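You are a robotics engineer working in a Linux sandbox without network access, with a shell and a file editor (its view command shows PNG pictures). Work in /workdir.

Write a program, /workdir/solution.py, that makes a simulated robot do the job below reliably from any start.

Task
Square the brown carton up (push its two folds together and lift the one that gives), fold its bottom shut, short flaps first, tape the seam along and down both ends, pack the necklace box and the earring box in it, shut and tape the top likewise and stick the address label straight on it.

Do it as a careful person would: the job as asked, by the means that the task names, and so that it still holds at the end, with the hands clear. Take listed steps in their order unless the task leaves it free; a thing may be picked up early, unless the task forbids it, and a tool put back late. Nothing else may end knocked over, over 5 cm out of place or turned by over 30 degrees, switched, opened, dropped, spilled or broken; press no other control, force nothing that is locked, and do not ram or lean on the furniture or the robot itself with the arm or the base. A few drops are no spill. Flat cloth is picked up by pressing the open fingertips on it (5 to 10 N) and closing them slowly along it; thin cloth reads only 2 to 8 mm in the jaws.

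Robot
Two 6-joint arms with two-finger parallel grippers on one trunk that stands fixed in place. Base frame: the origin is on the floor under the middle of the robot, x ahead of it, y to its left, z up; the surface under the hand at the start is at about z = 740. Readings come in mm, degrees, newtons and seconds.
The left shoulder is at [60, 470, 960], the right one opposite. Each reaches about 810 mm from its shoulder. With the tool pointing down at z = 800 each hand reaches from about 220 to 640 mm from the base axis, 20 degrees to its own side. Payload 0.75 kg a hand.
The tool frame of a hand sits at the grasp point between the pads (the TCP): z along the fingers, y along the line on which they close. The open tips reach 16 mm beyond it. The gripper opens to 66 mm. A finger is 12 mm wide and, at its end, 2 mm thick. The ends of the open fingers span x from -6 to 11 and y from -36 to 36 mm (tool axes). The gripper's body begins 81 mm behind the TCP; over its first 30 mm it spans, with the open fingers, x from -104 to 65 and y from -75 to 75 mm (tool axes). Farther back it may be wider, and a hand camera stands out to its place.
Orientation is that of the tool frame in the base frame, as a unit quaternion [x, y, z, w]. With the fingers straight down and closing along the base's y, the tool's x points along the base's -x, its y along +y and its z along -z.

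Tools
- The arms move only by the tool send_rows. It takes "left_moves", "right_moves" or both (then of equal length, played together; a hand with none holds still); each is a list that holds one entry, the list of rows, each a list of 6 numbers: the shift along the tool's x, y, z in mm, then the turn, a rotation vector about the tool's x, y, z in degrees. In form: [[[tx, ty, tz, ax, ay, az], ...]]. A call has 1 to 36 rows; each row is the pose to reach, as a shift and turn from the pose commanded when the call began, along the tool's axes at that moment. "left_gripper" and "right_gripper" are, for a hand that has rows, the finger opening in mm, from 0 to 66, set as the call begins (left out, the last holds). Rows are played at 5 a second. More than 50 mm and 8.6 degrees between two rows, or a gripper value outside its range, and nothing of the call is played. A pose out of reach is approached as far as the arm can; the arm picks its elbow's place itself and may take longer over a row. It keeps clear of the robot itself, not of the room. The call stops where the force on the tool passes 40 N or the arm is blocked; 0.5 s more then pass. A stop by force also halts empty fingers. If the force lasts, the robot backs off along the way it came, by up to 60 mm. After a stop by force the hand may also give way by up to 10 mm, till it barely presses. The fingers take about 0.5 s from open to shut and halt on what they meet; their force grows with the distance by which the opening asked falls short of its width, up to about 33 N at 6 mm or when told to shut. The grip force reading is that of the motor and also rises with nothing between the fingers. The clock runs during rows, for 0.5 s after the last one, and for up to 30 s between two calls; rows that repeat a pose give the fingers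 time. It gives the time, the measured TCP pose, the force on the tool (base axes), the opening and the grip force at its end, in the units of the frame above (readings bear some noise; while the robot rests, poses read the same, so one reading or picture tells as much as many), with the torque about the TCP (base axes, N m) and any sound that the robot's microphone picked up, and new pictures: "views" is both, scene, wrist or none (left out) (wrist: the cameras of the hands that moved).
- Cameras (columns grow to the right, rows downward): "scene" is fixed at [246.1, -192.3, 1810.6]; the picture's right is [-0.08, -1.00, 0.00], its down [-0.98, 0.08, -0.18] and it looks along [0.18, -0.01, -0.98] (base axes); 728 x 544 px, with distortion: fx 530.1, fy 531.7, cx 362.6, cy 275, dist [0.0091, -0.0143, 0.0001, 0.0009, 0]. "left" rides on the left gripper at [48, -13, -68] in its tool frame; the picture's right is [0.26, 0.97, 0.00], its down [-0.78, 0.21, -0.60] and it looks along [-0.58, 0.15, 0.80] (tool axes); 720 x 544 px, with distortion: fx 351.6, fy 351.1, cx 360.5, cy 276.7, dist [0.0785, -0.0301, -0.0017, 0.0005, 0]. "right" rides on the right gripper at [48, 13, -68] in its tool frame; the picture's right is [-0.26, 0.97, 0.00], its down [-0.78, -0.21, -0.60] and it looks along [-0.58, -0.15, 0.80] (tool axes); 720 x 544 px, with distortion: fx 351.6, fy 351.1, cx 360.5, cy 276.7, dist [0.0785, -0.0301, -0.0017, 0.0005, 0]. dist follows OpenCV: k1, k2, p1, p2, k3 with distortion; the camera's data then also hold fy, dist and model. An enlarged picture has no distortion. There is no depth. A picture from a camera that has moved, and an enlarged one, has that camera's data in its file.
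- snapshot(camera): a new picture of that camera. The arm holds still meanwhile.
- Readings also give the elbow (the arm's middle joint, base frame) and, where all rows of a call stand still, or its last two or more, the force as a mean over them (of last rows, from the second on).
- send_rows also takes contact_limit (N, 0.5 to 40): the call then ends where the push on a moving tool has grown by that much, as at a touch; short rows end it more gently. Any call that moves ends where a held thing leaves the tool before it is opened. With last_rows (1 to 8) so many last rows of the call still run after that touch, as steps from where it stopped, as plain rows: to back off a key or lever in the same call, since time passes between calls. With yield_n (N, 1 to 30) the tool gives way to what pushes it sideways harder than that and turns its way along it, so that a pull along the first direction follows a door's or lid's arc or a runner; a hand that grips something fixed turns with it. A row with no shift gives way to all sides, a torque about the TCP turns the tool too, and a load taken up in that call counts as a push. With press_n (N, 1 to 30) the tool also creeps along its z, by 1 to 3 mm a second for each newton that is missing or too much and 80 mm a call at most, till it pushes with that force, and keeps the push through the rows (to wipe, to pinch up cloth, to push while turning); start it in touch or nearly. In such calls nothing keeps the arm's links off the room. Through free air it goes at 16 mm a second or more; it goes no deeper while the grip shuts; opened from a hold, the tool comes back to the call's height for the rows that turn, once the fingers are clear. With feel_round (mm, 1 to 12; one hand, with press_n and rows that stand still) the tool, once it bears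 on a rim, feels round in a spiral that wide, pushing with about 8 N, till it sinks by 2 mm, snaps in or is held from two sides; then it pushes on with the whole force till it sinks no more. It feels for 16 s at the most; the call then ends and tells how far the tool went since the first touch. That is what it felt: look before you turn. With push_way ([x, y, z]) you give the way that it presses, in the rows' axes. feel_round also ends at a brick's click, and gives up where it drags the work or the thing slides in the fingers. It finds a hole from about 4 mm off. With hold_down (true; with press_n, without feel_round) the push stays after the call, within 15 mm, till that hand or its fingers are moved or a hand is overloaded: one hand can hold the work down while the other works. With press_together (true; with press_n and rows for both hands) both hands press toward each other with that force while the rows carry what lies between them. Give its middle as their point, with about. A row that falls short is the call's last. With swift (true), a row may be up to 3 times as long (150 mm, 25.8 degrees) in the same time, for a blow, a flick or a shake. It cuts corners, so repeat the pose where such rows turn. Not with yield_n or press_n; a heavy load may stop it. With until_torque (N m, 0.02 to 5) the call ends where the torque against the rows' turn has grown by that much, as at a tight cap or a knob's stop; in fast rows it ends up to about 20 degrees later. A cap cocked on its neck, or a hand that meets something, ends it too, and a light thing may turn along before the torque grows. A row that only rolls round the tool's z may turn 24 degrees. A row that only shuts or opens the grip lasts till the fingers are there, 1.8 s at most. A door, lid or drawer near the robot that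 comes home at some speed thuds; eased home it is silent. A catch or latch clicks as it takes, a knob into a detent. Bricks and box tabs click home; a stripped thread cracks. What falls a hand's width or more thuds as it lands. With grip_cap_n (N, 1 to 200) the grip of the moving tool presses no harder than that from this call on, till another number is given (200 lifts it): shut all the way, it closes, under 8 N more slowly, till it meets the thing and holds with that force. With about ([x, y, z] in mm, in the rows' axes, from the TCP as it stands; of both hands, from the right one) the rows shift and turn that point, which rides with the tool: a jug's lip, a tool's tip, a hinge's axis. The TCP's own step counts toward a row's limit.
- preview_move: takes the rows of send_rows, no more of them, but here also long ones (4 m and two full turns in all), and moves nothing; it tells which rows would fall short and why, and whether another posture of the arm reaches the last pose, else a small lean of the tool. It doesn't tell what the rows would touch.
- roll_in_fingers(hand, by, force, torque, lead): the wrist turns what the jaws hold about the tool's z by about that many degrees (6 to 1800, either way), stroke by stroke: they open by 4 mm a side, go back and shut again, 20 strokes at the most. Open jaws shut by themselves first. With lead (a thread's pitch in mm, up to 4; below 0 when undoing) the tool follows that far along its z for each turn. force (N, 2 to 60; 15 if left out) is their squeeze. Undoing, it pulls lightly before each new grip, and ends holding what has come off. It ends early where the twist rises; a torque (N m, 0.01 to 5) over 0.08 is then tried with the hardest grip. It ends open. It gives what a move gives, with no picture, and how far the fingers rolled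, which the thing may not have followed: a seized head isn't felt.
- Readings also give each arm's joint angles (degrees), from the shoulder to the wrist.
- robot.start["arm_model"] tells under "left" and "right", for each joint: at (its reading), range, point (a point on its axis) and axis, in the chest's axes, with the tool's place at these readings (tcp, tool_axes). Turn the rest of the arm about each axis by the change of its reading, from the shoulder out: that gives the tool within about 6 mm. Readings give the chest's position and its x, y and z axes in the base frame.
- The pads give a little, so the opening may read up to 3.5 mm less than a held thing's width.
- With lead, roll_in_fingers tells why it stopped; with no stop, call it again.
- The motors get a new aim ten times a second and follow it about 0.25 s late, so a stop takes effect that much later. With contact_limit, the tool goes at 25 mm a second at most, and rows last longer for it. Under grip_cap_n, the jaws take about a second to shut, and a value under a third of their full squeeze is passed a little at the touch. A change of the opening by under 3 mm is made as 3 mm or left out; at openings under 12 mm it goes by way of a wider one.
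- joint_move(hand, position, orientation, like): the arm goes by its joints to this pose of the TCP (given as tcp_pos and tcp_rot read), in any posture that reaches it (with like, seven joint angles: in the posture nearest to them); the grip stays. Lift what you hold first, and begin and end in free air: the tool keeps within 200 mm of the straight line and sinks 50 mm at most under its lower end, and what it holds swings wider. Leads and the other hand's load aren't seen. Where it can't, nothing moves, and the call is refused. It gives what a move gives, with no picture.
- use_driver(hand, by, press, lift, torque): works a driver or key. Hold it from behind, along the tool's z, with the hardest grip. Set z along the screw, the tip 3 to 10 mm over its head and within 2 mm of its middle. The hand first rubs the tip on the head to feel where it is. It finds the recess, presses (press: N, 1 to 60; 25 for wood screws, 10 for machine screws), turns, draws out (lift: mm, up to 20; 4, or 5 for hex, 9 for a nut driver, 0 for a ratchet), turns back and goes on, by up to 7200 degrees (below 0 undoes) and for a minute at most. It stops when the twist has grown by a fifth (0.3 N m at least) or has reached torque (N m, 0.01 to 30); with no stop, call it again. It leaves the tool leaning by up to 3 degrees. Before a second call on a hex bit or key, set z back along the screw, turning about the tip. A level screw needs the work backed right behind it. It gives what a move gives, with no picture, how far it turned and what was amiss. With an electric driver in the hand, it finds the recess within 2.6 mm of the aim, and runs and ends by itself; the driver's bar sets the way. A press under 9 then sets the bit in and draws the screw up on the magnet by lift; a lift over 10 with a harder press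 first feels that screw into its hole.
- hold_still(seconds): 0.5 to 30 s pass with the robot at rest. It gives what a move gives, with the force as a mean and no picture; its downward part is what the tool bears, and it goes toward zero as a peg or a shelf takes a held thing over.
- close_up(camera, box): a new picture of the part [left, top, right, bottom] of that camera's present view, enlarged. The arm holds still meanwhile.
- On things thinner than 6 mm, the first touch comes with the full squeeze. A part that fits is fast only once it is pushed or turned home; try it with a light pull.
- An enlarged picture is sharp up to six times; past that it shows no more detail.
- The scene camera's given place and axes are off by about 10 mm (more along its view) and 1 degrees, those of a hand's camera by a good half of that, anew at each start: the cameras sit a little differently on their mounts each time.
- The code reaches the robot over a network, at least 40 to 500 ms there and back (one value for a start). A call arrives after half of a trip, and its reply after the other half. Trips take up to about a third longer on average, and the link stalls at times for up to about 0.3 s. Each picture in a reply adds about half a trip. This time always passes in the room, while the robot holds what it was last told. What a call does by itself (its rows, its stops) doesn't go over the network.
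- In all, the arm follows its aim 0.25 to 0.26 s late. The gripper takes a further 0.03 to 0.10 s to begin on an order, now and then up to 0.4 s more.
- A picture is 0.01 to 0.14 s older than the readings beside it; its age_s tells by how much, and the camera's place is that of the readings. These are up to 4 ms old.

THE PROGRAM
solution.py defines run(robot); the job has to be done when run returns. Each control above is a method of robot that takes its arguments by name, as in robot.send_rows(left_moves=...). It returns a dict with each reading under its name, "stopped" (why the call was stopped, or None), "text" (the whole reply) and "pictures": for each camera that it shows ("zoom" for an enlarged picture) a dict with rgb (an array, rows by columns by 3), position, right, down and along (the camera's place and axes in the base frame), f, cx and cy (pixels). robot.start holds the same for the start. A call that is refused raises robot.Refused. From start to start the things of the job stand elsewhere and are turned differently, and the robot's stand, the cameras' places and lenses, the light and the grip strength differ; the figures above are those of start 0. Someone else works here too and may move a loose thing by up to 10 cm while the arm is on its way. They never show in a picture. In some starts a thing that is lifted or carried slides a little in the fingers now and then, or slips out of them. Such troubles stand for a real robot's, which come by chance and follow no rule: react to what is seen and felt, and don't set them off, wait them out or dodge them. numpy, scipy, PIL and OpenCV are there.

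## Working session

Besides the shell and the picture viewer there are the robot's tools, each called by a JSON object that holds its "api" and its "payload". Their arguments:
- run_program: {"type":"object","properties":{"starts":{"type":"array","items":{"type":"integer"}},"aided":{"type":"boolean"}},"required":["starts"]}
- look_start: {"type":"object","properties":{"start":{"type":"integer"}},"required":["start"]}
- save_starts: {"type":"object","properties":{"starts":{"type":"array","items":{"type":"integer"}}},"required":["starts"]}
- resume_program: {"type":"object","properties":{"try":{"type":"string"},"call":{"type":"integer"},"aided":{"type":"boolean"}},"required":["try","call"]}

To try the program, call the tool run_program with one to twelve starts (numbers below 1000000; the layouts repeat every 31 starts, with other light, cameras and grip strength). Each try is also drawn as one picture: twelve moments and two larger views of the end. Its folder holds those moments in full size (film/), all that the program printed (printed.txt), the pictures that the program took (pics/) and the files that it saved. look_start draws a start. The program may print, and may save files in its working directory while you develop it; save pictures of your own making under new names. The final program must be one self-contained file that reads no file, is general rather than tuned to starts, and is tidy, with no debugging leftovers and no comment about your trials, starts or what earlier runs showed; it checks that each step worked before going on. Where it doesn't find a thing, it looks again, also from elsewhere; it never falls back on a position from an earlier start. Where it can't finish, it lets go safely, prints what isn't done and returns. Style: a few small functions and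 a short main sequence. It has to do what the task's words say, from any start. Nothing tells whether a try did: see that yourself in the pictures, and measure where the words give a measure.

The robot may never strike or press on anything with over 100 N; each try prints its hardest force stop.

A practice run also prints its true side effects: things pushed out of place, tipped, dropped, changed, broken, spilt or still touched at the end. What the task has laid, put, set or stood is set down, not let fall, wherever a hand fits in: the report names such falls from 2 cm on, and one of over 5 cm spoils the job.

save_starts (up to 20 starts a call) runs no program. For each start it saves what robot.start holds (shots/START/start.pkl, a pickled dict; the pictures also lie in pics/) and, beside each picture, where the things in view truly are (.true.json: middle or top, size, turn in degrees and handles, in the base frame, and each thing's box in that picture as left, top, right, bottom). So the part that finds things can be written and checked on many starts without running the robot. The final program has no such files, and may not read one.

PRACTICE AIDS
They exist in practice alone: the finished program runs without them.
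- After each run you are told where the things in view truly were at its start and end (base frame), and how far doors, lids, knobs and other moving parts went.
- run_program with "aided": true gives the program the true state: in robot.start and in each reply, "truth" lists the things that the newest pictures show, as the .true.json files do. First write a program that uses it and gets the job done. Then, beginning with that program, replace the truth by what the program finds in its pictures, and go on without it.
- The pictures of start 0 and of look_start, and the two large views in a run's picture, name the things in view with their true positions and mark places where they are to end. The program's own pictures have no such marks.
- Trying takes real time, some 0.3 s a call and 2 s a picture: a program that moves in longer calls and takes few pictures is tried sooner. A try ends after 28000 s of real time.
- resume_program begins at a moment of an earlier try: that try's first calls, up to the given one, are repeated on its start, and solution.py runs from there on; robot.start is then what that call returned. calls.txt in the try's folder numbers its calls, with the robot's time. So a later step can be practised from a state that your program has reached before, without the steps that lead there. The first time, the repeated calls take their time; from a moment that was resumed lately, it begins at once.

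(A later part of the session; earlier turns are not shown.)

```bash
cd /workdir; cat src/s8_a*.py
```

```text
# ---------------------------------------------------------------- where to work

SWINGS = range(-12, 25, 6)


def clearance(things, room):
    return gaps(skin([box for thing in things for box in thing.boxes()], 40), room).min()


def elbow_room(hand, pose, opening, room, touching=False):
    """How far a hand in the pose keeps from the room, less what it lacks in reach and in its joints' play."""
    return max((min(30, clearances(hand, q, opening, room, None, touching).min()) - lack(q[2], 30)
                - 3 * lack(min(joint_margin(q), q[4] - 10), 12) for q in postures(hand, *pose[:2])[:1]), default=-99)


def blend(thing, place, shares=(0, .33, .66, 1), lift=0):
    """The thing on its way to a place."""
    step = np.r_[place[:2] - thing.place[:2], wrap(place[2] - thing.yaw)]
    return [thing.placed(thing.place + step * share, lift) for share in shares]


def near(thing, place, within, turn):
    return norm(thing.place[:2] - place[:2]) < within and abs(wrap(thing.yaw - place[2])) < turn


def cheapest(cost, ideal, weights, *ranges):
    """The place (x, y, yaw) from the ranges with the least sum of its cost and its weighted distance from the ideal."""
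    places = np.array(list(itertools.product(*ranges)), float)
    distances, best = np.abs(places - ideal) @ weights, (np.inf, None)
    for k in np.argsort(distances):
        if distances[k] < best[0]:
            best = min(best, (distances[k] + cost(places[k]), k))
    return places[best[1]]


def choose_places(job):
    """Places for squaring the carton, for folding and taping it, for turning it over and for raising the tape gun."""
    flat, gun = job.carton, job.things['tape gun']
    job.gun_rest = gun.placed((job.front + 250, job.left_edge - 925, 0))
    stays = job.things['label feeder'].boxes() + job.gun_rest.boxes() + [job.leaflet]
    erect = flat.but(shear=90, R=np.eye(3)).resting()
    turns = somersault(erect.folded(range(4), 90), erect.place)

    def squaring(place):
        carton = flat.placed(place)
        left = min(3 * lack(min(elbow_room('left', anchor(carton, swing, 18, 0, up), 0, stays + [PLATFORM]) for up in (0, 50)), 12)
                   + 2 * overstretch('left', anchor(carton, swing, 0, 0), 52) for swing in SWINGS[:5])
        return (left + 3 * lack(elbow_room('right', notch(carton, 2, 12), 66, stays), 12) + 4 * lack(clearance([carton, sheared(carton, 135)], stays), 20)
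                + 2 * lack(anchor(carton, 0, 0, 0)[0][0], job.front + 30) + 2 * lack(place[0], job.front + 90)
                + 2 * lack(720, norm(carton.at(-150, 0, 100)[:2] - shoulder('left')[:2])))

    def working(place):
        return 3 * lack(clearance([erect.placed(place)], stays), 40) + 3 * lack(place[0], job.front + 70)

    def packing(place):
        return working(place) + 4 * lack(622, norm(place[:2] - shoulder('left')[:2]))

    def turning(place):
        steps = [step.placed(place) for step in turns[::2]]
        hands = [elbow_room(hand, spindle(step, hand, 1, 0, 20), 66 * (hand == 'right'), stays) for hand in SIDE for step in steps[::5]]
        return 3 * lack(clearance(steps, stays), 25) + 3 * lack(min(hands), 10) + 3 * lack(place[0], job.front + 55)

    def raising(place):
        return 4 * lack(clearance([gun.placed(place)], [job.leaflet]), 25) + lack(place[0], job.front + 150)

    job.squaring_place = cheapest(squaring, (465, -200, -90), (.4, .1, .6), range(390, 501, 15), range(-360, -60, 10), range(-100, -59, 10))
    if near(flat, np.array([462, -220, -88]), 150, 13) and 425 < flat.place[0] < 500 and squaring(flat.place) < 10:
        job.squaring_place = flat.place
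    job.bottom_place = cheapest(working, (395, -85, -50), (1, .7, 4), range(355, 446, 10), range(-145, -20, 10), (-58, -50))
    job.top_place = cheapest(packing, (395, -40, -50), (1, .7, 4), range(345, 446, 10), range(-100, 0, 10), (-58, -50))
    job.turning_place = cheapest(turning, (410, -90, -86), (1, .3, 3), range(365, 456, 15), range(-210, -20, 15), (-86, -78))
    job.raising_place = cheapest(raising, (470, -460, 32), (1, 1, 1), range(410, 531, 15), range(-520, -440, 20), [32])
    square, turned = flat.placed(job.squaring_place), [step.placed(job.turning_place) for step in turns]
    hands = [('left', anchor(square, 6, 10, 0), 0), ('right', notch(square, 2, 12), 66),
             ('left', spindle(turned[-1], 'left', 1, 0, 20), 0), ('right', spindle(turned[-1], 'right', 1, 0, 20), 66)]
    cartons = blend(flat, job.squaring_place)[1:] + [sheared(square, 135)] + turned
    boxes = [box for hand, pose, opening in hands for q in postures(hand, *pose[:2])[:1] for box in arm_boxes(hand, q, opening)]
    job.keep_out = ([box.grown(15) for box in boxes + [box for carton in cartons for box in carton.boxes()]]
                    + [erect.placed(place).grown(45) for place in (job.bottom_place, job.top_place, job.turning_place)])


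# ---------------------------------------------------------------- the two small boxes

def item_grip(item, height=0, turn=0, lean=16):
    R = item.R @ rz(turn)
    return item.centre + R @ [-4, 0, item.half[2] - 1 + height], R @ aimed(0, 90 - lean)


def grip_room(job, item, leans):
    """How far the gripping hand, and the box on its way up, keep from the other things. The label gets a wide berth."""
    others = job.others(item.name) + [job.things['label feeder'].boxes()[1].grown(6)]
    hand = max(elbow_room('left', item_grip(item, 0, *key), 66, others) for key in itertools.product((0, 180), leans))
    return min(hand, gaps(item.placed(item.place, 45).skin(10), others).min())


def overhang(job, item):
    corners = item.skin()
    return lack(corners[:, 0].min(), job.front - 8) + lack(job.left_edge + 15, corners[:, 1].max())


def open_place(job, item, leans):
    """The nearest place that a box can slide to where the fingers have room."""
    def cost(place):
        there = item.placed(place)
        return (3 * lack(grip_room(job, there, leans), 18) + 5 * overhang(job, there)
                + 5 * lack(clearance(blend(item, place)[1:], job.others(item.name)), 8))

    x, y, yaw = item.place
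    return cheapest(cost, item.place, (.2, .2, 0), x + np.arange(-120, 121, 20), y + np.arange(-120, 121, 20), [yaw])


def draw_out(job, name, leans):
    """Slide a box into the open under a pressing fingertip."""
    bot, place = job.bot, open_place(job, job.things[name], leans)

    def press(item, key, gap, force=0):
        R = aimed(*key)
        return tip_at(item.at(0, 0, item.half[2]) - R[:, 2] * gap, R, Z * force)

    def planner(item):
        options = {key: [press(item, key, 80)] + [press(step, key, 0) for step in blend(item, place)]
                   for key in itertools.product(range(-180, 180, 30), (90, 75, 60, 50), (90, -90))}
        return [Plan('left', options, 0, job.room(name), cost=lambda *key: (90 - key[1]) / 8)]

    item, plan = engage(job, name, planner)
    steps = blend(item, place)
    bot.go('left', press(item, plan.key, 8), speed=10)
    bot.settle('left')
    bot.go('left', *(press(step, plan.key, 0, 6) for step in steps), press(steps[-1], plan.key, 10), speed=6)
    leave(job, ['left'], steps[-1])


def pick_item(job, name, leans=(16,)):
    """Take a box by its long sides, where neither it nor the fingers brush the label or anything else."""
    bot = job.bot

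    def has_room(item):
        return job.retries > 3 or grip_room(job, item, leans) > -1

    def planner(item):
        if not has_room(item):
            raise Lost(f'the {name} has moved')
        options = {key: [item_grip(item, height, *key) for height in (70, 28, 0)] for key in itertools.product((0, 180), leans)}
        return [Plan('left', options, 66, job.room(name), cost=lambda _, lean: lean / 2)]

    until(job, lambda: has_room(job.things[name]), draw_out, name, leans)
    item, plan = engage(job, name, planner)
    bot.go('left', plan.poses[1])
    bot.settle('left')
    moved = job.measure(item).seen_from(item.centre, item.R)
    if (np.abs(moved.place) > (18, 9, 6)).any():
        raise Lost(f'the {name} has moved')
    bot.go('left', plan.poses[2], speed=8)
    bot.grip('left', 0, 12)
    if abs(bot.left.opening + 1 - 2 * item.half[1]) > 5:
        raise Trouble(f'the {name} is not between the fingers')
    del job.things[name]
    bot.left.held = item.but(R=item.R @ rz(plan.key[0])).seen_from(*bot.left.pose)
    rise(bot, ['left'], 70)
    if bot.left.opening < 15:
        raise Dropped(f'the {name} has slid out of the fingers')


def holding(held, thing, height=0):
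    """Tool pose that brings what is held to where the thing is, or above it."""
    R = thing.R @ held.R.T
    return thing.centre + Z * height - R @ held.centre, R


def set_item_down(job):
    """Stand the box that the left hand holds on a free part of the table."""
    bot, held = job.bot, job.bot.left.held
    item = held.but(centre=Z * (TABLE + held.half[2]), R=np.eye(3))
    room = job.room()

    def cost(place):
        there = item.placed(place)
        tight = (lack(clearance([there], job.keep_out), 5) + overhang(job, there)
                 + lack(clearance([there, item.placed(place, 60)], job.others()), 25))
        return 4 * tight + 2 * lack(min(elbow_room('left', pose, 66, room, True) for pose in (item_grip(there), holding(held, there))), 8)

    item = item.placed(cheapest(cost, (job.front + 110, job.left_edge - 50, -45), (.05, .05, .02),
                                range(job.front + 20, 660, 20), range(0, job.left_edge, 15), (45, 0, -45, -90, -135)))
    plan = Plan('left', {(): [holding(held, item, height) for height in (70, 20, 0)]}, 50, room)
    travel(bot, 'left', plan.joints[0], room)
    bot.go('left', plan.poses[1])
    bot.settle('left')
    bot.go('left', plan.poses[2], speed=5)
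    bot.grip('left', 66)
    bot.left.held = None
    if not near(leave(job, ['left'], item), item.place, 25, 20):
        raise Lost(f'the {item.name} does not stand where it was set')


def clear_the_way(job):
    """Move the tape gun and the small boxes aside if they lie where the carton or the hands will need room."""
    if clearance([job.things['tape gun']], job.keep_out) < 0:
        bring_gun(job, job.gun_rest.place)
    job.gun_rest = job.things['tape gun']
    for name in sorted((item.name for item in ITEMS), key=lambda name: -job.things[name].centre[1]):
        if clearance([job.things[name]], job.keep_out) < -4:
            pick_item(job, name, (16, 32, 45))
            set_item_down(job)


def pack_item(job, name, side):
    """Lay a box in the carton beside the seam. It goes in tilted, so that the gripper clears the flaps."""
    bot = job.bot
    pick_item(job, name)
    held = bot.left.held

    def inside(carton):
        height = 2 * CARD + 1 + held.half[1] * sin(16) + held.half[2] * cos(16)
        return held.but(centre=carton.at(0, side * 29, height - TOP), R=carton.R @ rx(side * 16))

    def planner(carton):
        p, R = holding(held, inside(carton))
        poses = [(p + Z * 185, R @ ry(-14))] + [(p + Z * height, R) for height in (120, 40, 0)]
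        return [Plan('left', {(): poses}, 50, job.room())]

    carton, plan = engage(job, 'carton', planner)
    bot.go('left', plan.poses[1])
    bot.settle('left')
    bot.go('left', *plan.poses[2:], speed=8)
    bot.grip('left', 60)
    bot.left.held = None
    p, R = plan.poses[-1]
    bot.go('left', (p - R[:, 2] * 15, R), plan.poses[2], plan.poses[0], speed=10)
    job.withdraw()
    find_item(job, held.placed(job.measure(carton).place))
    if name not in job.packed:
        raise Lost(f'the {name} is not in the carton')


def shows_on_floor(job, colour):
    """Whether a fair patch of the colour is seen inside the carton."""
    carton = job.carton
    floor = carton.centre + area(-90, 90, -60, 60, 2 * CARD + 30 - TOP, 4) @ carton.R.T
    for view in (evidence.view for evidence in job.look_at(carton)):
        points = floor[in_sight(view.eye[0], floor, carton.boxes())]
        if len(points) and (view.sample(points[None], colour_maps(view.rgb)[colour]) > .8).sum() * 16 > 700:
            return True
    return False


def find_item(job, item):
    """See whether a box lies in the carton, or else where."""
    open_top = job.carton.lower[0]
    if not (open_top and shows_on_floor(job, item.colour)):
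        inside = job.find(item).seen_from(job.carton.centre, job.carton.R).centre
        if not open_top or (np.abs(inside) > job.carton.half).any():
            return
    job.packed.add(item.name)
    job.things.pop(item.name, None)


# ---------------------------------------------------------------- squaring the carton and standing it up

def drag_flat(job, share=1):
    """Slide the flat carton to its place under two pressing fingertips, or as far as they reach."""
    bot, force = job.bot, 7

    def press(carton, hand, x, z, dip, roll, height=0, force=0):
        point = np.r_[carton.at(x, 0, z)[:2], TABLE + 10 + height]
        return tip_at(point, aimed(heading(job.carton.at(x, 0, z) - shoulder(hand)), dip, roll), Z * force)

    def way(carton):
        return blend(carton, job.squaring_place, np.linspace(0, share, 4))

    def cost(x, z, dip, roll):
        overhang = lack(min(step.at(x, 0, z)[0] for step in way(job.carton)), job.front + 25)
        return (90 - dip) * (.3 if roll else .5) + abs(z) / 10 + overhang

    def planner(carton):
        return [Plan(hand, {key: [press(carton, hand, *key, 40)] + [press(step, hand, *key) for step in way(carton)]
                            for key in itertools.product(xs, (-30, 30, 70, -100, 100), (90, 75, 60, 50, 42), (0, 90, -90))},
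                     0, job.room('carton'), cost=cost)
                for hand, xs in (('left', (-160, -90, -50)), ('right', (150, 110)))]

    try:
        carton, *plans = engage(job, 'carton', planner)
    except NoWay:
        if share < .4:
            raise
        return drag_flat(job, share * .55)
    steps = way(carton)
    for part, *bearing in ((steps[:1], 2, 0), (steps[:1], 0, force), (steps[1:], 0, force), (steps[-1:], 0, 0)):
        bot.follow({plan.hand: [press(step, plan.hand, *plan.key, *bearing) for step in part] for plan in plans},
                   speed=7, turn=3)
    return leave(job, SIDE, steps[-1], height=50)


def fold_frame(carton):
    """Middle of the lowest wall of a lying carton, on the table, and the way along it."""
    along = carton.R[:, 0]
    return np.r_[carton.centre[:2], TABLE] - along * WIDE / 2 * cos(carton.shear) + carton.R[:, 2] * 30, along


def sheared(carton, shear):
    """A lying carton at another shear, with its lowest wall where it was."""
    return carton.moved(carton.R[:, 0] * WIDE / 2 * (cos(shear) - cos(carton.shear)), np.eye(3)).but(shear=shear).resting()


def anchor(carton, swing, gap, force, height=0):
    """Left fingertips against the lower left fold. While they push, they also bear on the table."""
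    origin, along = fold_frame(carton)
    way = rz(swing) @ along
    return tip_at(origin - along * (LONG / 2 + 1 + gap) + Z * (height + 1), frame(way - Z, way), Z * 4 * (force > 0) - along * force)


def notch(carton, angle, gap=0, push=0, down=0):
    """Right hand, open, with the tip of its outer finger in the right fold, which has come round by the angle."""
    origin, along = fold_frame(carton)
    outward = along * cos(angle) + Z * sin(angle)
    point = origin + along * (LONG / 2 + gap) + Z * CARD + outward * WIDE
    return tip_at(point, frame(-along * sin(27) - Z * cos(27), -along), along * push + outward * down, -33)


def lift_fold(bot, left, right, angles, speed, most=16):
    pushes = np.interp(angles, (15, 40, 90), (most, 7, 3))
    bot.follow({'left': [left(0, max(push, 7)) for push in pushes],
                'right': [right(angle, 0, push) for angle, push in zip(angles, pushes)]}, speed=speed)


def opens(bot, left, right, first, push):
    """Push the folds together and lift the right one a little. If they don't come nearer as they should, go back."""
    bot.follow({'left': [left(14, 0, 8), left(9, .1)], 'right': [right(first, gap) for gap in (22, 6)]}, speed=6)
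    bot.settle('right', .7)
    bot.follow({'left': [left(0, 4)], 'right': [right(first, 0, 1)]}, speed=3)
    bot.left.stand()
    if first > 2:
        return True
    lift_fold(bot, left, right, (2, 5, 10, 15), 4, push)
    lift_fold(bot, left, right, (22, 31), 8, push)
    if abs(norm(bot.left.pose[0] - bot.right.pose[0]) - norm(bot.left.aim[0] - bot.right.aim[0])) < 7:
        return True
    lift_fold(bot, left, right, (22, 15, 7), 8, push)
    bot.follow({'left': [left(20, 0, 8)], 'right': [right(7, 25)]}, speed=6)
    return False


def square_up(job):
    """Push the folds together and lift the right one round, well past square, since the card springs back."""
    bot = job.bot

    def planner(carton):
        first, room = max(2, carton.shear - 5), job.room('carton')
        lefts = {(swing,): [anchor(carton, swing, 20, 0, 50), anchor(carton, swing, 9, 0)] for swing in SWINGS}
        rights = [shifted(notch(carton, first, 15), Z * 50)] + [notch(carton, angle, 15) for angle in (first, 45, 90, 140)]
        return [Plan('left', lefts, 0, room, cost=lambda swing: abs(swing) / 4 + strain(anchor(carton, swing, 0, 0))),
                Plan('right', {(): rights}, 66, room)]

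    def strain(pose):
        return overstretch('left', pose, 52) + 5 * lack(max(map(joint_margin, postures('left', *pose[:2])), default=0), 2.5)

    def left(*how):
        return shifted(anchor(carton, *plan.key, *how), Z * bot.left.felt)

    def right(*how, height=0):
        return shifted(notch(carton, *how), Z * (bot.right.felt + height))

    carton, plan, _ = engage(job, 'carton', planner)
    first = max(2, carton.shear - 5)
    if first == 2:
        bot.feel_table('left', anchor(carton, *plan.key, 14, 0))
        bot.feel_table('right', shifted(notch(carton, 2, 15), Z * -7.8))
    if not any(opens(bot, left, partial(right, height=height), first, push) for height, push in ((0, 16), (-1.5, 18), (1.5, 20), (-3, 20))):
        raise Trouble('the carton does not open')
    lift_fold(bot, left, right, [angle for angle in range(40, 90, 10) if angle > first] + [90], 10)
    bot.go('right', right(93, 0, 0, 12))
    bot.wait(6)
    bot.go('left', left(15, 0, 10), left(25, 0, 60), left(80, 0, 130))
    bot.go('right', *(right(angle, 0, 0, 8) for angle in range(100, 141, 10)), speed=8)
    bot.wait(5)
    bot.go('right', *(right(angle, 0, 0, (angle - 90) / 10) for angle in (130, 120, 110)), speed=8)
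    bot.go('right', right(110, height=30), speed=8)
    leave(job, ['right'], *(sheared(carton, shear) for shear in (92, 66, 40, 2)), height=40)


def flap_grip(carton, side, depth, along, slant, flip):
    """Jaws on the free edge of a long flap."""
    hinge, axes = carton.flap(side, carton.upper[side])
    return carton.at(*hinge + axes @ [0, along, FLAP - depth]), carton.R @ axes @ rx(slant) @ frame(-Z, X * flip)


def move_by_flap(job, side, ways, slants):
    """Take the carton by a long flap with the right hand and move it along the best of the ways."""
    bot = job.bot

    def planner(carton):
        room, options = job.room('carton'), {}
        for way in ways(carton):
            tight = 2 * lack(clearance(way[1:-1], room[len(SURROUNDINGS):]), 20)
            for key in itertools.product((0, -20), slants, (1, -1)):
                options[(tight, way[-1], *key)] = ([flap_grip(way[0], side, -25, *key)] + [flap_grip(step, side, 11, *key) for step in way]
                                                   + [flap_grip(way[-1], side, -30, *key)])
        return [Plan('right', options, 44, room, cost=lambda tight, *_: tight)]

    carton, plan = engage(job, 'carton', planner)
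    bot.go('right', plan.poses[1], speed=8)
    bot.settle('right')
    bot.grip('right', 0)
    if not 1 < bot.right.opening < 6:
        raise Trouble('the flap is not between the fingers')
    bot.go('right', *plan.poses[2:-2], speed=12)
    bot.go('right', plan.poses[-2], speed=6)
    bot.grip('right', 30)
    bot.go('right', plan.poses[-1], speed=10)
    leave(job, ['right'], plan.key[1], height=30)


def stand_up(job):
    """Tip the lying carton onto its top flaps."""
    def ways(carton):
        for x, y in itertools.product({max(x, job.front + 70) for x in (385, 415)}, (-110, -160, -220, -280)):
            yield [step.but(R=step.R @ rx(-angle)).placed(step.place, lift).folded([1], bend) for angle, lift, bend in
                   ((0, 0, -8), (10, 55, -4), (25, 100, 0), (45, 120, 0), (65, 120, 0), (90, 100, 0), (90, 47, 0))
                   for step in blend(carton, np.array([x, y, max(carton.yaw, -88)]), [angle / 90])]

    move_by_flap(job, 1, ways, (-20, -10, 0, 10, 20))


def carry(job, place):
    move_by_flap(job, 3, lambda carton: [[carton] + blend(carton, place, lift=22) + [carton.placed(place)]], (-10, 0, 10, 20))


# ---------------------------------------------------------------- moving the carton between two hands

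def clasp(job, way, grasp, keys, openings):
    """Press on both short walls and move the carton through the poses of a way."""
    bot = job.bot

    def planner(carton):
        steps = way(carton)
        stages = [(steps[0], 20)] + [(step, 0) for step in steps] + [(steps[-1], 20)]
        rooms = [job.room('carton') + step.boxes() for step, _ in stages]
        return [Plan(hand, {key: [grasp(step, hand, *key, gap) for step, gap in stages] for key in keys[hand]},
                     openings[hand], rooms) for hand in SIDE]

    def move(part, gap, force=0, speed=6):
        bot.follow({plan.hand: [grasp(step, plan.hand, *plan.key, gap, force) for step in part] for plan in plans},
                   speed=speed, turn=4)

    carton, *plans = engage(job, 'carton', planner)
    steps, inward = way(carton), 0
    move(steps[:1], 3)
    for _ in range(4):
        move(steps[:1], -inward, 13)
        slack = np.mean([SIDE[hand] * (arm.pose[0] - arm.aim[0]) @ carton.R[:, 0] for hand, arm in bot.arms.items()])
        if slack < 1:
            break
        inward += slack
    else:
        raise Trouble('the carton is not between the hands')
    move(steps[1:-1], -inward, 13, 9)
    move(steps[-1:], -inward, 13)
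    move(steps[-1:], 0)
    move(steps[-1:], 20, speed=8)
    return steps[-1]


def on_end(carton, hand, R, z, gap, force):
    outward = -SIDE[hand] * carton.R[:, 0]
    return tip_at(carton.at(0, 0, z) + outward * (END + gap), R, outward * force)


def slide_shut(job, place):
    """Carry the carton level when its flaps give no hold."""
    def grasp(carton, hand, slant, roll, gap, force=0):
        return on_end(carton, hand, aimed(carton.yaw + 180 * (hand == 'right') + slant[0], slant[1], roll), -5, gap + 3, force)

    def way(carton):
        return [carton] + blend(carton, place, lift=20) + [carton.placed(place)]

    def move(slants):
        return clasp(job, way, grasp, {hand: list(itertools.product(slants[hand], (0, 180))) for hand in SIDE}, {'left': 0, 'right': 0})

    slants = {'left': [(-40, 35), (-14, 60), (-25, 13), (0, 10)], 'right': [(-20, 35), (0, 60), (-20, 13), (0, 10)]}
    try:
        end = move(slants)
    except NoWay:
        end = move({hand: slants[hand] + [(-45, 13), (-45, 30), (-55, 20), (-35, 50), (-20, 60)] for hand in SIDE})
    leave(job, SIDE, end)


def somersault(carton, place):
    """The carton, standing or lying on its side, on its way till it stands upside down at a place."""
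    first, way = 90 * carton.lying, -1 if carton.R[2, 1] > .7 else 1
    stages = ((20, 18), (45, 20), (70, 40), (90, 60), (110, 50), (135, 35), (160, 30), (180, 25), (180, 0))
    return [step.but(R=step.R @ rx(way * (first - angle))).resting().moved(Z * lift, np.eye(3))
            for angle, lift in ((first, 0), (first, 15)) + stages[3 * carton.lying:]
            for step in blend(carton, place, [ramp(angle, 90, 160)])]


def spindle(carton, hand, flip, roll, gap, force=0):
    """The left fingertips as a fixed point to turn about; the open right hand as a chuck that turns the carton."""
    if hand == 'left':
        return on_end(carton, hand, aimed(carton.yaw, 13, roll), -13, gap + 3, force)
    tilt = np.interp(carton.R[2, 2], (-1, -.9, .7, 1), (-10, -4, 3, 15))
    return on_end(carton, hand, carton.R @ ry(-tilt) @ frame(-X, Y * flip), -13, gap + 5 * abs(sin(tilt)), force)


def turn_over(job):
    if not job.carton.lying:
        bring_carton(job, job.turning_place)
    keys = {'left': [(1, 0), (1, 180)], 'right': [(1, 0), (-1, 0)]}
    end = clasp(job, partial(somersault, place=job.turning_place), spindle, keys, {'left': 0, 'right': 66})
    leave(job, SIDE, *end.but(R=rz(end.yaw)).variants()[:3])


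# ---------------------------------------------------------------- folding the flaps

def push_plan(job, carton, hand, side, stages, bearings, dips, room=()):
    """Closed fingertips through stages (the flap's angle; out, along and up on it), clear of the other hand's half."""
    outward = carton.R @ carton.wall(side)[1][:, 0]
    room = job.room('carton') + [Box(carton.centre - outward * 100 + Z * 200, frame(outward, Z), (260, 400, 200)), *room]
    first, last = stages[0][0], stages[-1][0]
    options = {(bearing, dip, roll): [tip_at(carton.on_flap(side, *stage), aimed(
        heading(-outward) + bearing, dip[0] + (dip[1] - dip[0]) * (stage[0] - first) / (last - first), roll)) for stage in stages]
        for bearing in bearings for dip in dips for roll in (0, 90, 180, -90)}
    return Plan(hand, options, 0, [room + carton.folded([side], stage[0]).boxes() for stage in stages])


def fold_plan(job, carton, hand, side, last, along=0, room=()):
    angles = np.linspace(min(carton.upper[side], 45), last, 8)
    stages = [(angles[0], 27, along, 55)] + [(angle, CARD / 2, along, 55) for angle in angles]
    dips = ((45, 60), (55, 70), (60, 80)) if last > 100 else ((35, 45), (45, 55), (55, 65))
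    return push_plan(job, carton, hand, side, stages, (-40, -20, 0, 20, 40, 55, 70), dips, room)


def fold_short_flaps(job):
    carton, *plans = engage(job, 'carton', lambda carton: [fold_plan(job, carton, 'left', 2, 122), fold_plan(job, carton, 'right', 0, 122)])
    push_flaps(job, plans)
    leave(job, SIDE, carton.folded(SHORT_FLAPS, 62), height=80)


def crimp(job, side):
    """Squeeze a short flap down toward its wall till the crease has set."""
    bot = job.bot

    def planner(carton):
        Q = carton.R @ rz(90 * side)
        options = {(y, lean, flip): [tip_at(carton.centre + Q @ [x, y, z], Q @ frame(-Z, X * flip) @ ry(-lean))
                                     for x, z in ((98, 109), (94, 16), (102, 16))]
                   for y in (-20, 0, 20) for lean in (0, 10, 20, -10, -20) for flip in (1, -1)}
        return [Plan('right', options, 66, job.room('carton') + carton.folded([side], None).boxes())]

    carton, plan = engage(job, 'carton', planner)
    bot.go('right', *plan.poses[1:], speed=10)
    with suppress(Dropped):
        bot.grip('right', 14)
    bot.wait(12)
    bot.grip('right', 66)
    leave(job, ['right'], carton.folded([side], 88), height=95)


def spread_long_flaps(job):
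    """Bend the long flaps outward, to make room for the gripper."""
    def planner(carton):
        return [push_plan(job, carton, hand, side, [(first, -24, 0, 105), (first, -24, 0, 58)] + [
            (angle, -10, 0, 58) for angle in np.linspace(first, -48, 4)[1:]], range(-90, 91, 30), ((55, 55), (65, 65), (75, 75)))
            for hand, side in zip(SIDE, LONG_FLAPS) for first in [carton.upper[side]]]

    carton, *plans = engage(job, 'carton', planner)
    push_flaps(job, plans)
    job.bot.follow({plan.hand: [shifted(plan.poses[-1], Z * 50 - carton.R[:, 1] * SIDE[plan.hand] * 12)] for plan in plans}, speed=10)
    leave(job, SIDE, carton.folded(LONG_FLAPS, -15), height=30)


def bear_down(job, hand, force):
    """Have a hand press on the carton where it is."""
    p, R = job.bot.arms[hand].aim
    job.bot.go(hand, (p, R, wrench(Z * force, R @ [4, 0, 16])), speed=4)


def seam_plan(job, carton):
    """The open left hand comes in over the flap that has sprung up and lands astride the seam, clear of the gun's way."""
    carton = carton.folded(range(4), 90)
    room = job.room('carton') + carton.boxes() + gun_room(carton, (15, 66, 25), (15, 110, 25))
    return Plan('left', {(bearing, dip, roll): [tip_at(carton.at(-70, y, TOP + z), aimed(carton.yaw + bearing, dip, roll))
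                                                for y, z in ((16, 77), (16, 47), (8, 22), (0, 0))]
                         for bearing in (0, -15, -30) for dip in (38, 45, 52, 60) for roll in (0, 180)}, 66, room)


def shut_long_flaps(job):
    """Fold both long flaps and leave the right hand on its own. One that is creased already goes first and steadies the carton."""
    def planner(carton):
        return [fold_plan(job, carton, 'left', 1, 92), fold_plan(job, carton, 'right', 3, 92, 12, seam_plan(job, carton).boxes())]

    carton, *plans = engage(job, 'carton', planner)
    if abs(carton.upper[1] - carton.upper[3]) > 15 and min(carton.upper[1::2]) < 20:
        creased = plans.pop(int(carton.upper[3] > carton.upper[1]))
        push_flaps(job, [creased])
        bear_down(job, creased.hand, 12)
    push_flaps(job, plans)
    job.bot.right.busy = True
    rise(job.bot, ['left'], 80)
    job.things['carton'] = carton.folded([0, 2, 3], 90).folded([1], 45)


def hold_flaps(job):
    """Leave the left hand holding both long flaps shut."""
    bot = job.bot
    carton, plan = engage(job, 'carton', lambda carton: [seam_plan(job, carton)])
    bot.go('left', *plan.poses[1:], speed=8)
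    bear_down(job, 'left', 13)
    hands, bot.left.busy, bot.right.busy = ['right'] * bot.right.busy, True, False
    if not leave(job, hands, carton.folded(range(4), 90), height=80).shut:
        raise Trouble('the long flaps do not stay shut under the hand')
```

```bash
cd /workdir; cat src/s9*.py; cat src/dv_d1.py; cat src/dv_hooks.py
```

```text
# ---------------------------------------------------------------- the job

def until(job, done, action, *arguments, tries=3):
    """Repeat an action till its result is seen."""
    for _ in range(tries):
        if done():
            return
        action(job, *arguments)
    if not done():
        raise Trouble(f'{action.__name__.replace("_", " ")} did not work')


def get_ready(job):
    for hand in SIDE:
        job.bot.jump(hand)
    job.things.clear()
    job.leaflet = calibrate(job.bot, 50 * job.retries)
    job.fixed.append(job.leaflet)
    job.survey()


def make_room(job):
    choose_places(job)
    clear_the_way(job)


def bring_carton(job, place):
    until(job, lambda: not job.carton.lying, stand_up)
    within = (15, 5) if job.retries else (30, 9)
    until(job, lambda: near(job.carton, place, *within), carry if job.carton.upper[3] < 30 else slide_shut, place)


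def square_carton(job):
    if job.carton.shear < 20:
        if job.retries and not near(job.carton, job.squaring_place, 6, 2):
            drag_flat(job)
        until(job, lambda: near(job.carton, job.squaring_place, 18, 7), drag_flat)
    until(job, lambda: abs(job.carton.shear - 90) < 12, square_up)


def shut_and_tape(job, place):
    bring_carton(job, place)
    if min(job.carton.upper[1::2]) < 30:
        until(job, lambda: min(job.carton.upper[::2]) > 50, fold_short_flaps)
        for side in SHORT_FLAPS:
            crimp(job, side)
            until(job, lambda: job.carton.upper[side] > 80, crimp, side)
        bring_carton(job, place)
    bare = bare_ends(job)
    if 1 in bare:
        tape_far_half(job)
    if -1 in bare:
        tape_near_half(job)
    if bare:
        put_gun_down(job)
        job.measure(job.carton)
        if bare_ends(job):
            raise Trouble('a part of the seam has no tape')


def turn_carton(job):
    until(job, lambda: job.carton.lower[0], turn_over)


def pack_boxes(job):
    for item, side in zip(ITEMS, (1, -1)):
        if item.name not in job.packed:
            bring_carton(job, job.top_place)
            until(job, lambda: max(job.carton.upper[1::2]) < -7, spread_long_flaps)
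            pack_item(job, item.name, side)


def shut_top(job):
    job.gun_rest = job.gun_home
    shut_and_tape(job, job.top_place)


def put_gun_back(job):
    until(job, lambda: not job.things['tape gun'].upside_down, flip_gun)
    bring_gun(job, job.gun_rest.place)


def stick_label(job):
    if not job.label:
        if not job.bot.left.held:
            bring_carton(job, job.top_place)
            job.top_place = labelling_place(job)
            until(job, lambda: near(job.carton, job.top_place, 14, 7), slide_shut, job.top_place)
            peel_label(job)
        lay_label(job)
    press_label(job)


STEPS = [('find the things', get_ready), ('make room', make_room), ('square the carton up', square_carton),
         ('fold and tape the bottom', lambda job: shut_and_tape(job, job.bottom_place)),
         ('turn the carton over', turn_carton), ('pack the two boxes', pack_boxes),
         ('fold and tape the top', shut_top), ('put the tape gun back', put_gun_back), ('stick the label on', stick_label)]


def let_go(job):
    """End all pressing and take the hands away. What they carry stays in them."""
    bot = job.bot
    for hand, arm in bot.arms.items():
        bot.jump(hand)
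        if arm.held and arm.opening < 15 and not isinstance(arm.held, Label):
            job.things[arm.held.name], arm.held = arm.held.moved(*arm.pose).variants()[0], None
        arm.busy = False
        if not arm.held and 1 < arm.opening < 60:
            with suppress(Trouble):
                bot.grip(hand, min(66, arm.opening + 35))
    for hand, arm in bot.arms.items():
        if isinstance(arm.held, Gun):
            park_gun(job)
        elif np.abs(arm.goal - WATCH[hand]).max() > 5:
            with suppress(Trouble):
                bot.go(hand, shifted(arm.aim, -25 * arm.aim[1][:, 2] * (not arm.held)), speed=8)
            with suppress(Trouble):
                rise(bot, [hand], 120 if arm.held else 70)
    job.withdraw()


def put_down(job):
    """Lay down the tape gun or a box that a hand still carries."""
    if job.bot.right.held:
        put_gun_down(job)
    if isinstance(job.bot.left.held, Item):
        set_item_down(job)


def recover(job):
    """After a mishap, free the hands and find everything again."""
    let_go(job)
    if 'carton' not in job.things:
        return
    for name in ('carton', 'tape gun'):
        if name in job.things:
            job.find(job.things[name])
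    for item in [thing for thing in job.things.values() if isinstance(thing, Item)]:
        find_item(job, item)
    put_down(job)
    if job.gun_home:
        put_gun_back(job)


def attempt(job, step, most=6):
    for job.retries in range(most):
        try:
            if job.retries:
                recover(job)
            return step(job)
        except Trouble as trouble:
            if job.retries == most - 1:
                raise
            print(f'Trying again: {trouble}.')


def run(robot):
    job = Job(robot)
    for done, (_, step) in enumerate(STEPS):
        try:
            attempt(job, step)
        except Exception as trouble:
            for action in (let_go, put_down):
                with suppress(Trouble):
                    action(job)
            print(f'Stopped: {trouble}. Not done: {", ".join(what for what, _ in STEPS[done:])}.')
            return
    print('The carton is packed, taped and labelled.')
def under_label(job):
    f = job.things['label feeder']
    if min(norm(f.centre[:2] - p) for p in ((528, 178), (520, 235), (574, 155))) > 14: return
    global open_place
    real = open_place
    for name, y in (('earring box', 35), ('necklace box', -10), ('earring box', -5), ('necklace box', 45)):
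        def go(job):
            global open_place
            item = job.things[name]
            def cost(place):
                return 9 * lack(gaps(item.placed(place).skin(8), [b for b in job.others(name)]).min(), 1) + 3 * lack(clearance(blend(item, place)[1:], job.others(name)), 1)
            x0, y0, _ = f.at(-40, y, 0)
            place = cheapest(cost, (x0, y0, 0), (1, 1, 0), x0 + np.arange(-90, 30, 4), y0 + np.arange(-40, 41, 8), [item.yaw])
            open_place = lambda *a: place
            try: draw_out(job, name, (16,))
            finally: open_place = real
        def back(job):
            it = job.things[name]
            note(THE_LOG, 'UNDER', it.seen_from(f.centre, f.R).place, 'room', round(grip_room(job, it, (16,))))
            pick_item(job, name); set_item_down(job); job.measure(f)
        attempt(job, loud(go), 3); attempt(job, loud(back), 4)
    raise SystemError('hook done')
STEPS.insert(2, ('under label', under_label))
# ---- DEV HOOKS
import pickle, time, copy, traceback, os
np.set_printoptions(precision=1, suppress=True, linewidth=200)
class Log:
    def __init__(self, robot):
        self.robot = robot; self.start = robot.start; self.Refused = robot.Refused; self.n = 0; self.truth = {}; self.t = robot.start.get('t', 0); self.views = []
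        self.took(robot.start)
    def took(self, r):
        if 'truth' in r: self.last = {t['name'].replace('brown carton ', ''): t for t in r['truth']}; self.truth.update(self.last)
        if r.get('t'): self.t = r['t']
    def __getattr__(self, name):
        def f(**kw):
            try: r = getattr(self.robot, name)(**kw)
            finally: self.n += 1
            self.took(r); self.reply = r
            if r.get('stopped'): print(f'  STOP {self.t:.0f}s call {self.n}', str(r['stopped'])[:90])
            if 'short' in r['text']: print(f'  SHORT {self.t:.0f}s call {self.n}', [l[:150] for l in r['text'].split('\n') if 'short' in l])
            return r
        return f
_view = Bot.view
def _logged_view(self, camera='scene', box=None):
    v = _view(self, camera, box); log = self.robot
    if isinstance(log, Log):
        d = dict(vars(v)); d['rgb'] = None; d.update(truth=copy.deepcopy(getattr(log, 'last', {})), zoom=box is not None, call=log.n, tag=getattr(log, 'tag', ''), t=log.t)
        log.views.append(d); v.index = len(log.views)-1
    return v
Bot.view = _logged_view
def dump_views(log): pickle.dump(log.views, open('views.pkl', 'wb'))
```

```bash
cd /workdir; cat src/s5*.py
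```

```text
# ---------------------------------------------------------------- fitting a thing's sketch to pictures

DIRECTIONS = 12
COLOURS = ['ribbed', 'teal', 'pink', 'red', 'white', 'brown']
CUBE_EDGES = np.array([[np.roll([(-1, a, b), (1, a, b)], k, 1) for a in (-1, 1) for b in (-1, 1)] for k in range(3)])


def ramp(value, low, high):
    return np.clip((value - low) / (high - low), 0, 1)


def colour_maps(rgb):
    """For each pixel, from 0 to 1, how well it has each of the colours."""
    image = cv2.GaussianBlur(rgb.astype(np.float32), (0, 0), 1) + 4
    top = image.max(2)
    r, g, b = np.moveaxis(image, 2, 0) / top
    grey = ramp(np.minimum(np.minimum(r, g), b), .62, .76)
    rosy = r + b - 2 * g
    pink = ramp(rosy, .03, .1) * ramp(r - b, -.1, -.03) * ramp(b + .6 * np.minimum(rosy, .25), .52, .6) * ramp(top + 160 * rosy, 105, 145)
    maps = {'teal': ramp(g - r, .1, .25) * ramp(g, .72, .82), 'pink': pink, 'white': grey * ramp(top, 130, 180) * (1 - pink),
            'red': ramp(r - g, .45, .55) * ramp(g - b, .22, .14),
            'brown': ramp(r - b, .17, .27) * ramp(g - b, .05, .11) * ramp(r - g, .5, .4)}
    bleached = .6 * ramp(image.min(2), 235, 250)
    return {colour: np.maximum(share, bleached) for colour, share in maps.items()}


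def edge_maps(rgb):
    """For each pixel, from 0 to 1, how clearly an edge runs there in each direction; last, a ribbed edge of card."""
    r, g, b = np.moveaxis(np.log(cv2.GaussianBlur(rgb.astype(np.float32), (0, 0), .8) + 15), 2, 0)
    image = cv2.merge([(r + g + b) / 3, 2 * (r - g), 1.5 * (g - b)])
    across, down = (cv2.Sobel(image, cv2.CV_32F, i, 1 - i, scale=1 / 8) for i in (1, 0))
    x, y = np.meshgrid(*[np.arange(-7, 8)] * 2)
    maps = []
    for angle in np.arange(DIRECTIONS) * 180 / DIRECTIONS:
        c, s = float(cos(angle)), float(sin(angle))
        kernel = np.exp(-(x * c + y * s) ** 2 / 24 - (y * c - x * s) ** 2 / .5)
        kernel = np.where(kernel > .13, kernel, 0)[np.ix_(kernel.max(1) > .13, kernel.max(0) > .13)]
        slope = cv2.filter2D(cv2.addWeighted(down, c, across, -s, 0), -1, kernel / kernel.sum())
        maps.append(np.sqrt(cv2.transform(slope * slope, np.ones((1, 3)))))
    strongest = cv2.dilate(reduce(np.maximum, maps), np.ones((5, 5))) + .006
    ribbed = ramp(np.sqrt(np.abs(cv2.cornerMinEigenVal(r, 7))), .04, .18)
    return [(strength / strongest) ** 2 for strength in maps] + [ribbed]


def covered(view, boxes=()):
    """Mask of the pixels that the arms and these boxes take, or that show nothing."""
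    shapes = [box.skin(60) for box in boxes]
    for hand, (q, opening) in view.arms.items():
        p, R = forward(hand, q)
        shapes += [p + (FINGER + Y * opening / 2) * [1.05, side, 1] @ R.T for side in (1, -1)]
        if hand != view.camera:
            parts = arm_boxes(hand, q, opening)
            shapes += [box.grown(8).skin(60) for box in parts[:5]] + [box.grown(22).skin(60) for box in parts[7:]]
    mask = (view.rgb.max(2) == 0).astype(np.uint8)
    for points in shapes:
        points = points[(points - view.eye[0]) @ view.eye[1][:, 2] > 8]
        if len(points) > 2:
            cv2.fillConvexPoly(mask, cv2.convexHull(view.pixels(points).astype(np.int32)), 1)
    mask[[0, -1]] = mask[:, [0, -1]] = 1
    return cv2.dilate(mask, np.ones((9, 9))) > 0


class Evidence:
    """A view as maps that speak for (above 0) or against (below 0) an edge or a colour at each pixel."""

    def __init__(self, view, hiding=()):
        self.view, self.open, self.stacks = view, ~covered(view, hiding), {}
        colours = colour_maps(view.rgb)
        self.edges = [(edges * 150).astype(np.uint8) for edges in edge_maps(view.rgb)]
        self.colours = [((200 * colours[colour] - 100) * self.open).astype(np.int8) for colour in COLOURS[1:]]

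    def maps(self, slack):
        """All maps in hundredths, with their edges widened by so many pixels."""
        if slack not in self.stacks:
            if len(self.stacks) > 2:
                del self.stacks[next(iter(self.stacks))]
            wide = [cv2.dilate(edges, np.ones((2 * slack + 1,) * 2)) for edges in self.edges]
            usual = [max(30, int(cv2.mean(edges, self.open.view(np.uint8))[0]) * (slack > 0)) for edges in wide]
            wide = [cv2.subtract(edges, level, dtype=cv2.CV_8S) * self.open for edges, level in zip(wide, usual)]
            self.stacks[slack] = np.array(wide + self.colours).ravel()
        return self.stacks[slack]

    def seen_from(self, p, R):
        """The same, with its camera given in another frame."""
        new = copy.copy(self)
        new.view = copy.copy(self.view)
        new.view.eye = R.T @ (self.view.eye[0] - p), R.T @ self.view.eye[1]
        return new


class Sketch:
    """A thing's look: solids that may hide its other parts, its edges, and patches (points, colour, weight)."""

    def __init__(self, solids, lines, patches, step=6):
        starts, ends = np.array(lines, float).transpose(1, 0, 2)
        lengths = np.linalg.norm(ends - starts, axis=1)
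        counts = 1 + (lengths / step).astype(int)
        line = np.repeat(np.arange(len(counts)), counts)
        ways = ((ends - starts) / lengths[:, None])[line]
        along = np.concatenate([np.arange(.5, count) for count in counts]) * (lengths / counts)[line]
        rows = [np.c_[starts[line] + ways * along[:, None], ways, np.tile([-1, 1], (len(line), 1))]]
        rows = np.vstack(rows + [np.c_[points, np.tile([0, 0, 0, COLOURS.index(colour), weight * len(line) / len(points)], (len(points), 1))]
                                 for points, colour, weight in patches])
        self.solids, self.points, self.ways = solids, rows[:, :3], rows[:, 3:6]
        self.colours, self.weights = rows[:, 6].astype(int), rows[:, 7]

    def moved(self, p, R):
        new = copy.copy(self)
        new.points, new.ways, new.solids = p + self.points @ R.T, self.ways @ R.T, [box.moved(p, R) for box in self.solids]
        return new

    def marks(self, view, place, most=9999):
        """The points that face the view with the thing at a place (x, y, yaw): where, their map and their weight."""
        R, origin = rz(place[2]), np.r_[place[:2], 0]
        keep = np.linspace(0, len(self.points) - 1, min(most, len(self.points))).astype(int)
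        keep = keep[in_sight((view.eye[0] - origin) @ R, self.points[keep], self.solids)]
        points = origin + self.points[keep] @ R.T
        run = view.pixels(points + self.ways[keep] @ R.T) - view.pixels(points)
        direction = np.round(heading(run.T) * DIRECTIONS / 180).astype(int) % DIRECTIONS
        weights = self.weights[keep]
        return points, np.where(self.colours[keep] < 0, direction, DIRECTIONS + self.colours[keep]), weights


def box_lines(box):
    return box.spots(CUBE_EDGES[box.half > 2.5].reshape(-1, 2, 3)).tolist()


def ring(points):
    return list(zip(points, np.roll(points, 1, 0)))


def rectangle(x0, x1, y0, y1, z):
    return ring([(x0, y0, z), (x1, y0, z), (x1, y1, z), (x0, y1, z)])


def circle(x, y, z, radius, count=36):
    return np.array([(x + radius * cos(a), y + radius * sin(a), z) for a in np.arange(count) * 360 / count])


def area(x0, x1, y0, y1, z, step=10):
    return np.array([(x, y, z) for x in np.linspace(x0, x1, int((x1 - x0) / step) + 2)
                     for y in np.linspace(y0, y1, int((y1 - y0) / step) + 2)])


def in_sight(eye, points, solids):
    free = np.ones(len(points), bool)
    for box in solids:
        start = box.R.T @ (points - box.centre).T
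        way = (box.R.T @ (eye - box.centre))[:, None] - start + 1e-9
        middle, half = -start / way, np.abs(np.maximum(box.half - .3, .01)[:, None] / way)
        free &= np.maximum((middle - half).max(0), 0) > (middle + half).min(0)
    return free


def agreement(evidence, sketch, place, shifts=np.zeros((1, 2)), slack=0, most=9999):
    """For each shift of the place, the sum of what a view says for the sketch; and the weight of all that faces it."""
    view = evidence.view
    points, kinds, weights = sketch.marks(view, place, most)
    if not len(points):
        return np.zeros(len(shifts)), 1
    lens = view.eye[1] @ view.K.T
    seen, moves = ((points - view.eye[0]) @ lens).astype(np.float32), (shifts @ lens[:2]).astype(np.float32)
    u, v, depth = (seen[:, k] + moves[:, k, None] for k in range(3))
    (width, height), depth = view.size, np.maximum(depth, 1)
    u, v = (np.clip(w / depth + .5, 0, size - 1).astype(np.int32) for w, size in ((u, width), (v, height)))
    maps = evidence.maps(min(int(slack * view.K[0, 0] / norm(view.eye[0] - points.mean(0))), 8))
    return maps[(kinds * height + v) * width + u] @ weights / 100, np.abs(weights).sum() + 1e-9


def scan(evidences, sketch, place, reach, turn, step, turn_step, most=9999):
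    """Scores on a grid of places round the given one, best first."""
    def grid(half, step):
        return np.arange(-int(half / step), int(half / step) + 1) * step

    shifts = np.array([(x, y) for x in grid(reach[0], step) for y in grid(reach[1], step)], float)
    rows = []
    for yaw in place[2] + grid(turn, turn_step):
        sums = [agreement(e, sketch, (*place[:2], yaw), shifts, step * .7, most) for e in evidences]
        score = sum(total for total, _ in sums) / sum(weight for _, weight in sums)
        rows.append(np.column_stack([place[:2] + shifts, np.full(len(shifts), yaw), score]))
    rows = np.vstack(rows)
    return rows[np.argsort(-rows[:, 3])]


def locate(evidences, sketch, place, reach, turn, step=5):
    """The place (x, y, yaw) within reach and turn of the given one where the sketch fits best, or is near and as good."""
    def worth(row):
        return row[..., 3] - .04 * ramp(np.linalg.norm(row[..., :2] - place[:2], axis=-1), 12, 30)

    per_mm = np.degrees(1 / np.abs(sketch.points[:, :2] - sketch.points[:, :2].mean(0)).max()) * 1.3
    rows = scan(evidences, sketch, np.array(place, float), np.broadcast_to(reach, 2), turn, step, step * per_mm, 360)
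    found = [np.array(place, float)]
    while len(rows) and len(found) < 5:
        found.append(rows[worth(rows).argmax()])
        rows = rows[np.abs(rows[:, :3] - found[-1][:3]) @ [1, 1, 1 / per_mm] > 3 * step]
    for half, fine in ((step, step / 3.5), (step / 3.4, .4)):
        found = [scan(evidences, sketch, row[:3], (half, half), min(turn, half * per_mm), fine, fine * per_mm)[0] for row in found]
    return max(found, key=worth)[:3]


def judge(evidences, sketch, place):
    """How well what is seen of the sketch fits, and what share of it is seen."""
    said, seen, whole = np.zeros(3)
    for evidence in evidences:
        total, weight = agreement(evidence, sketch, place, slack=2)
        points, _, weights = sketch.marks(evidence.view, place)
        u, v = np.clip(evidence.view.pixels(points) + .5, 0, evidence.view.size - 1).astype(int).T
        said, seen, whole = said + total[0], seen + np.abs(weights) @ evidence.open[v, u], whole + weight
    return said / max(seen, 1e-9), seen / whole * len(evidences)
```

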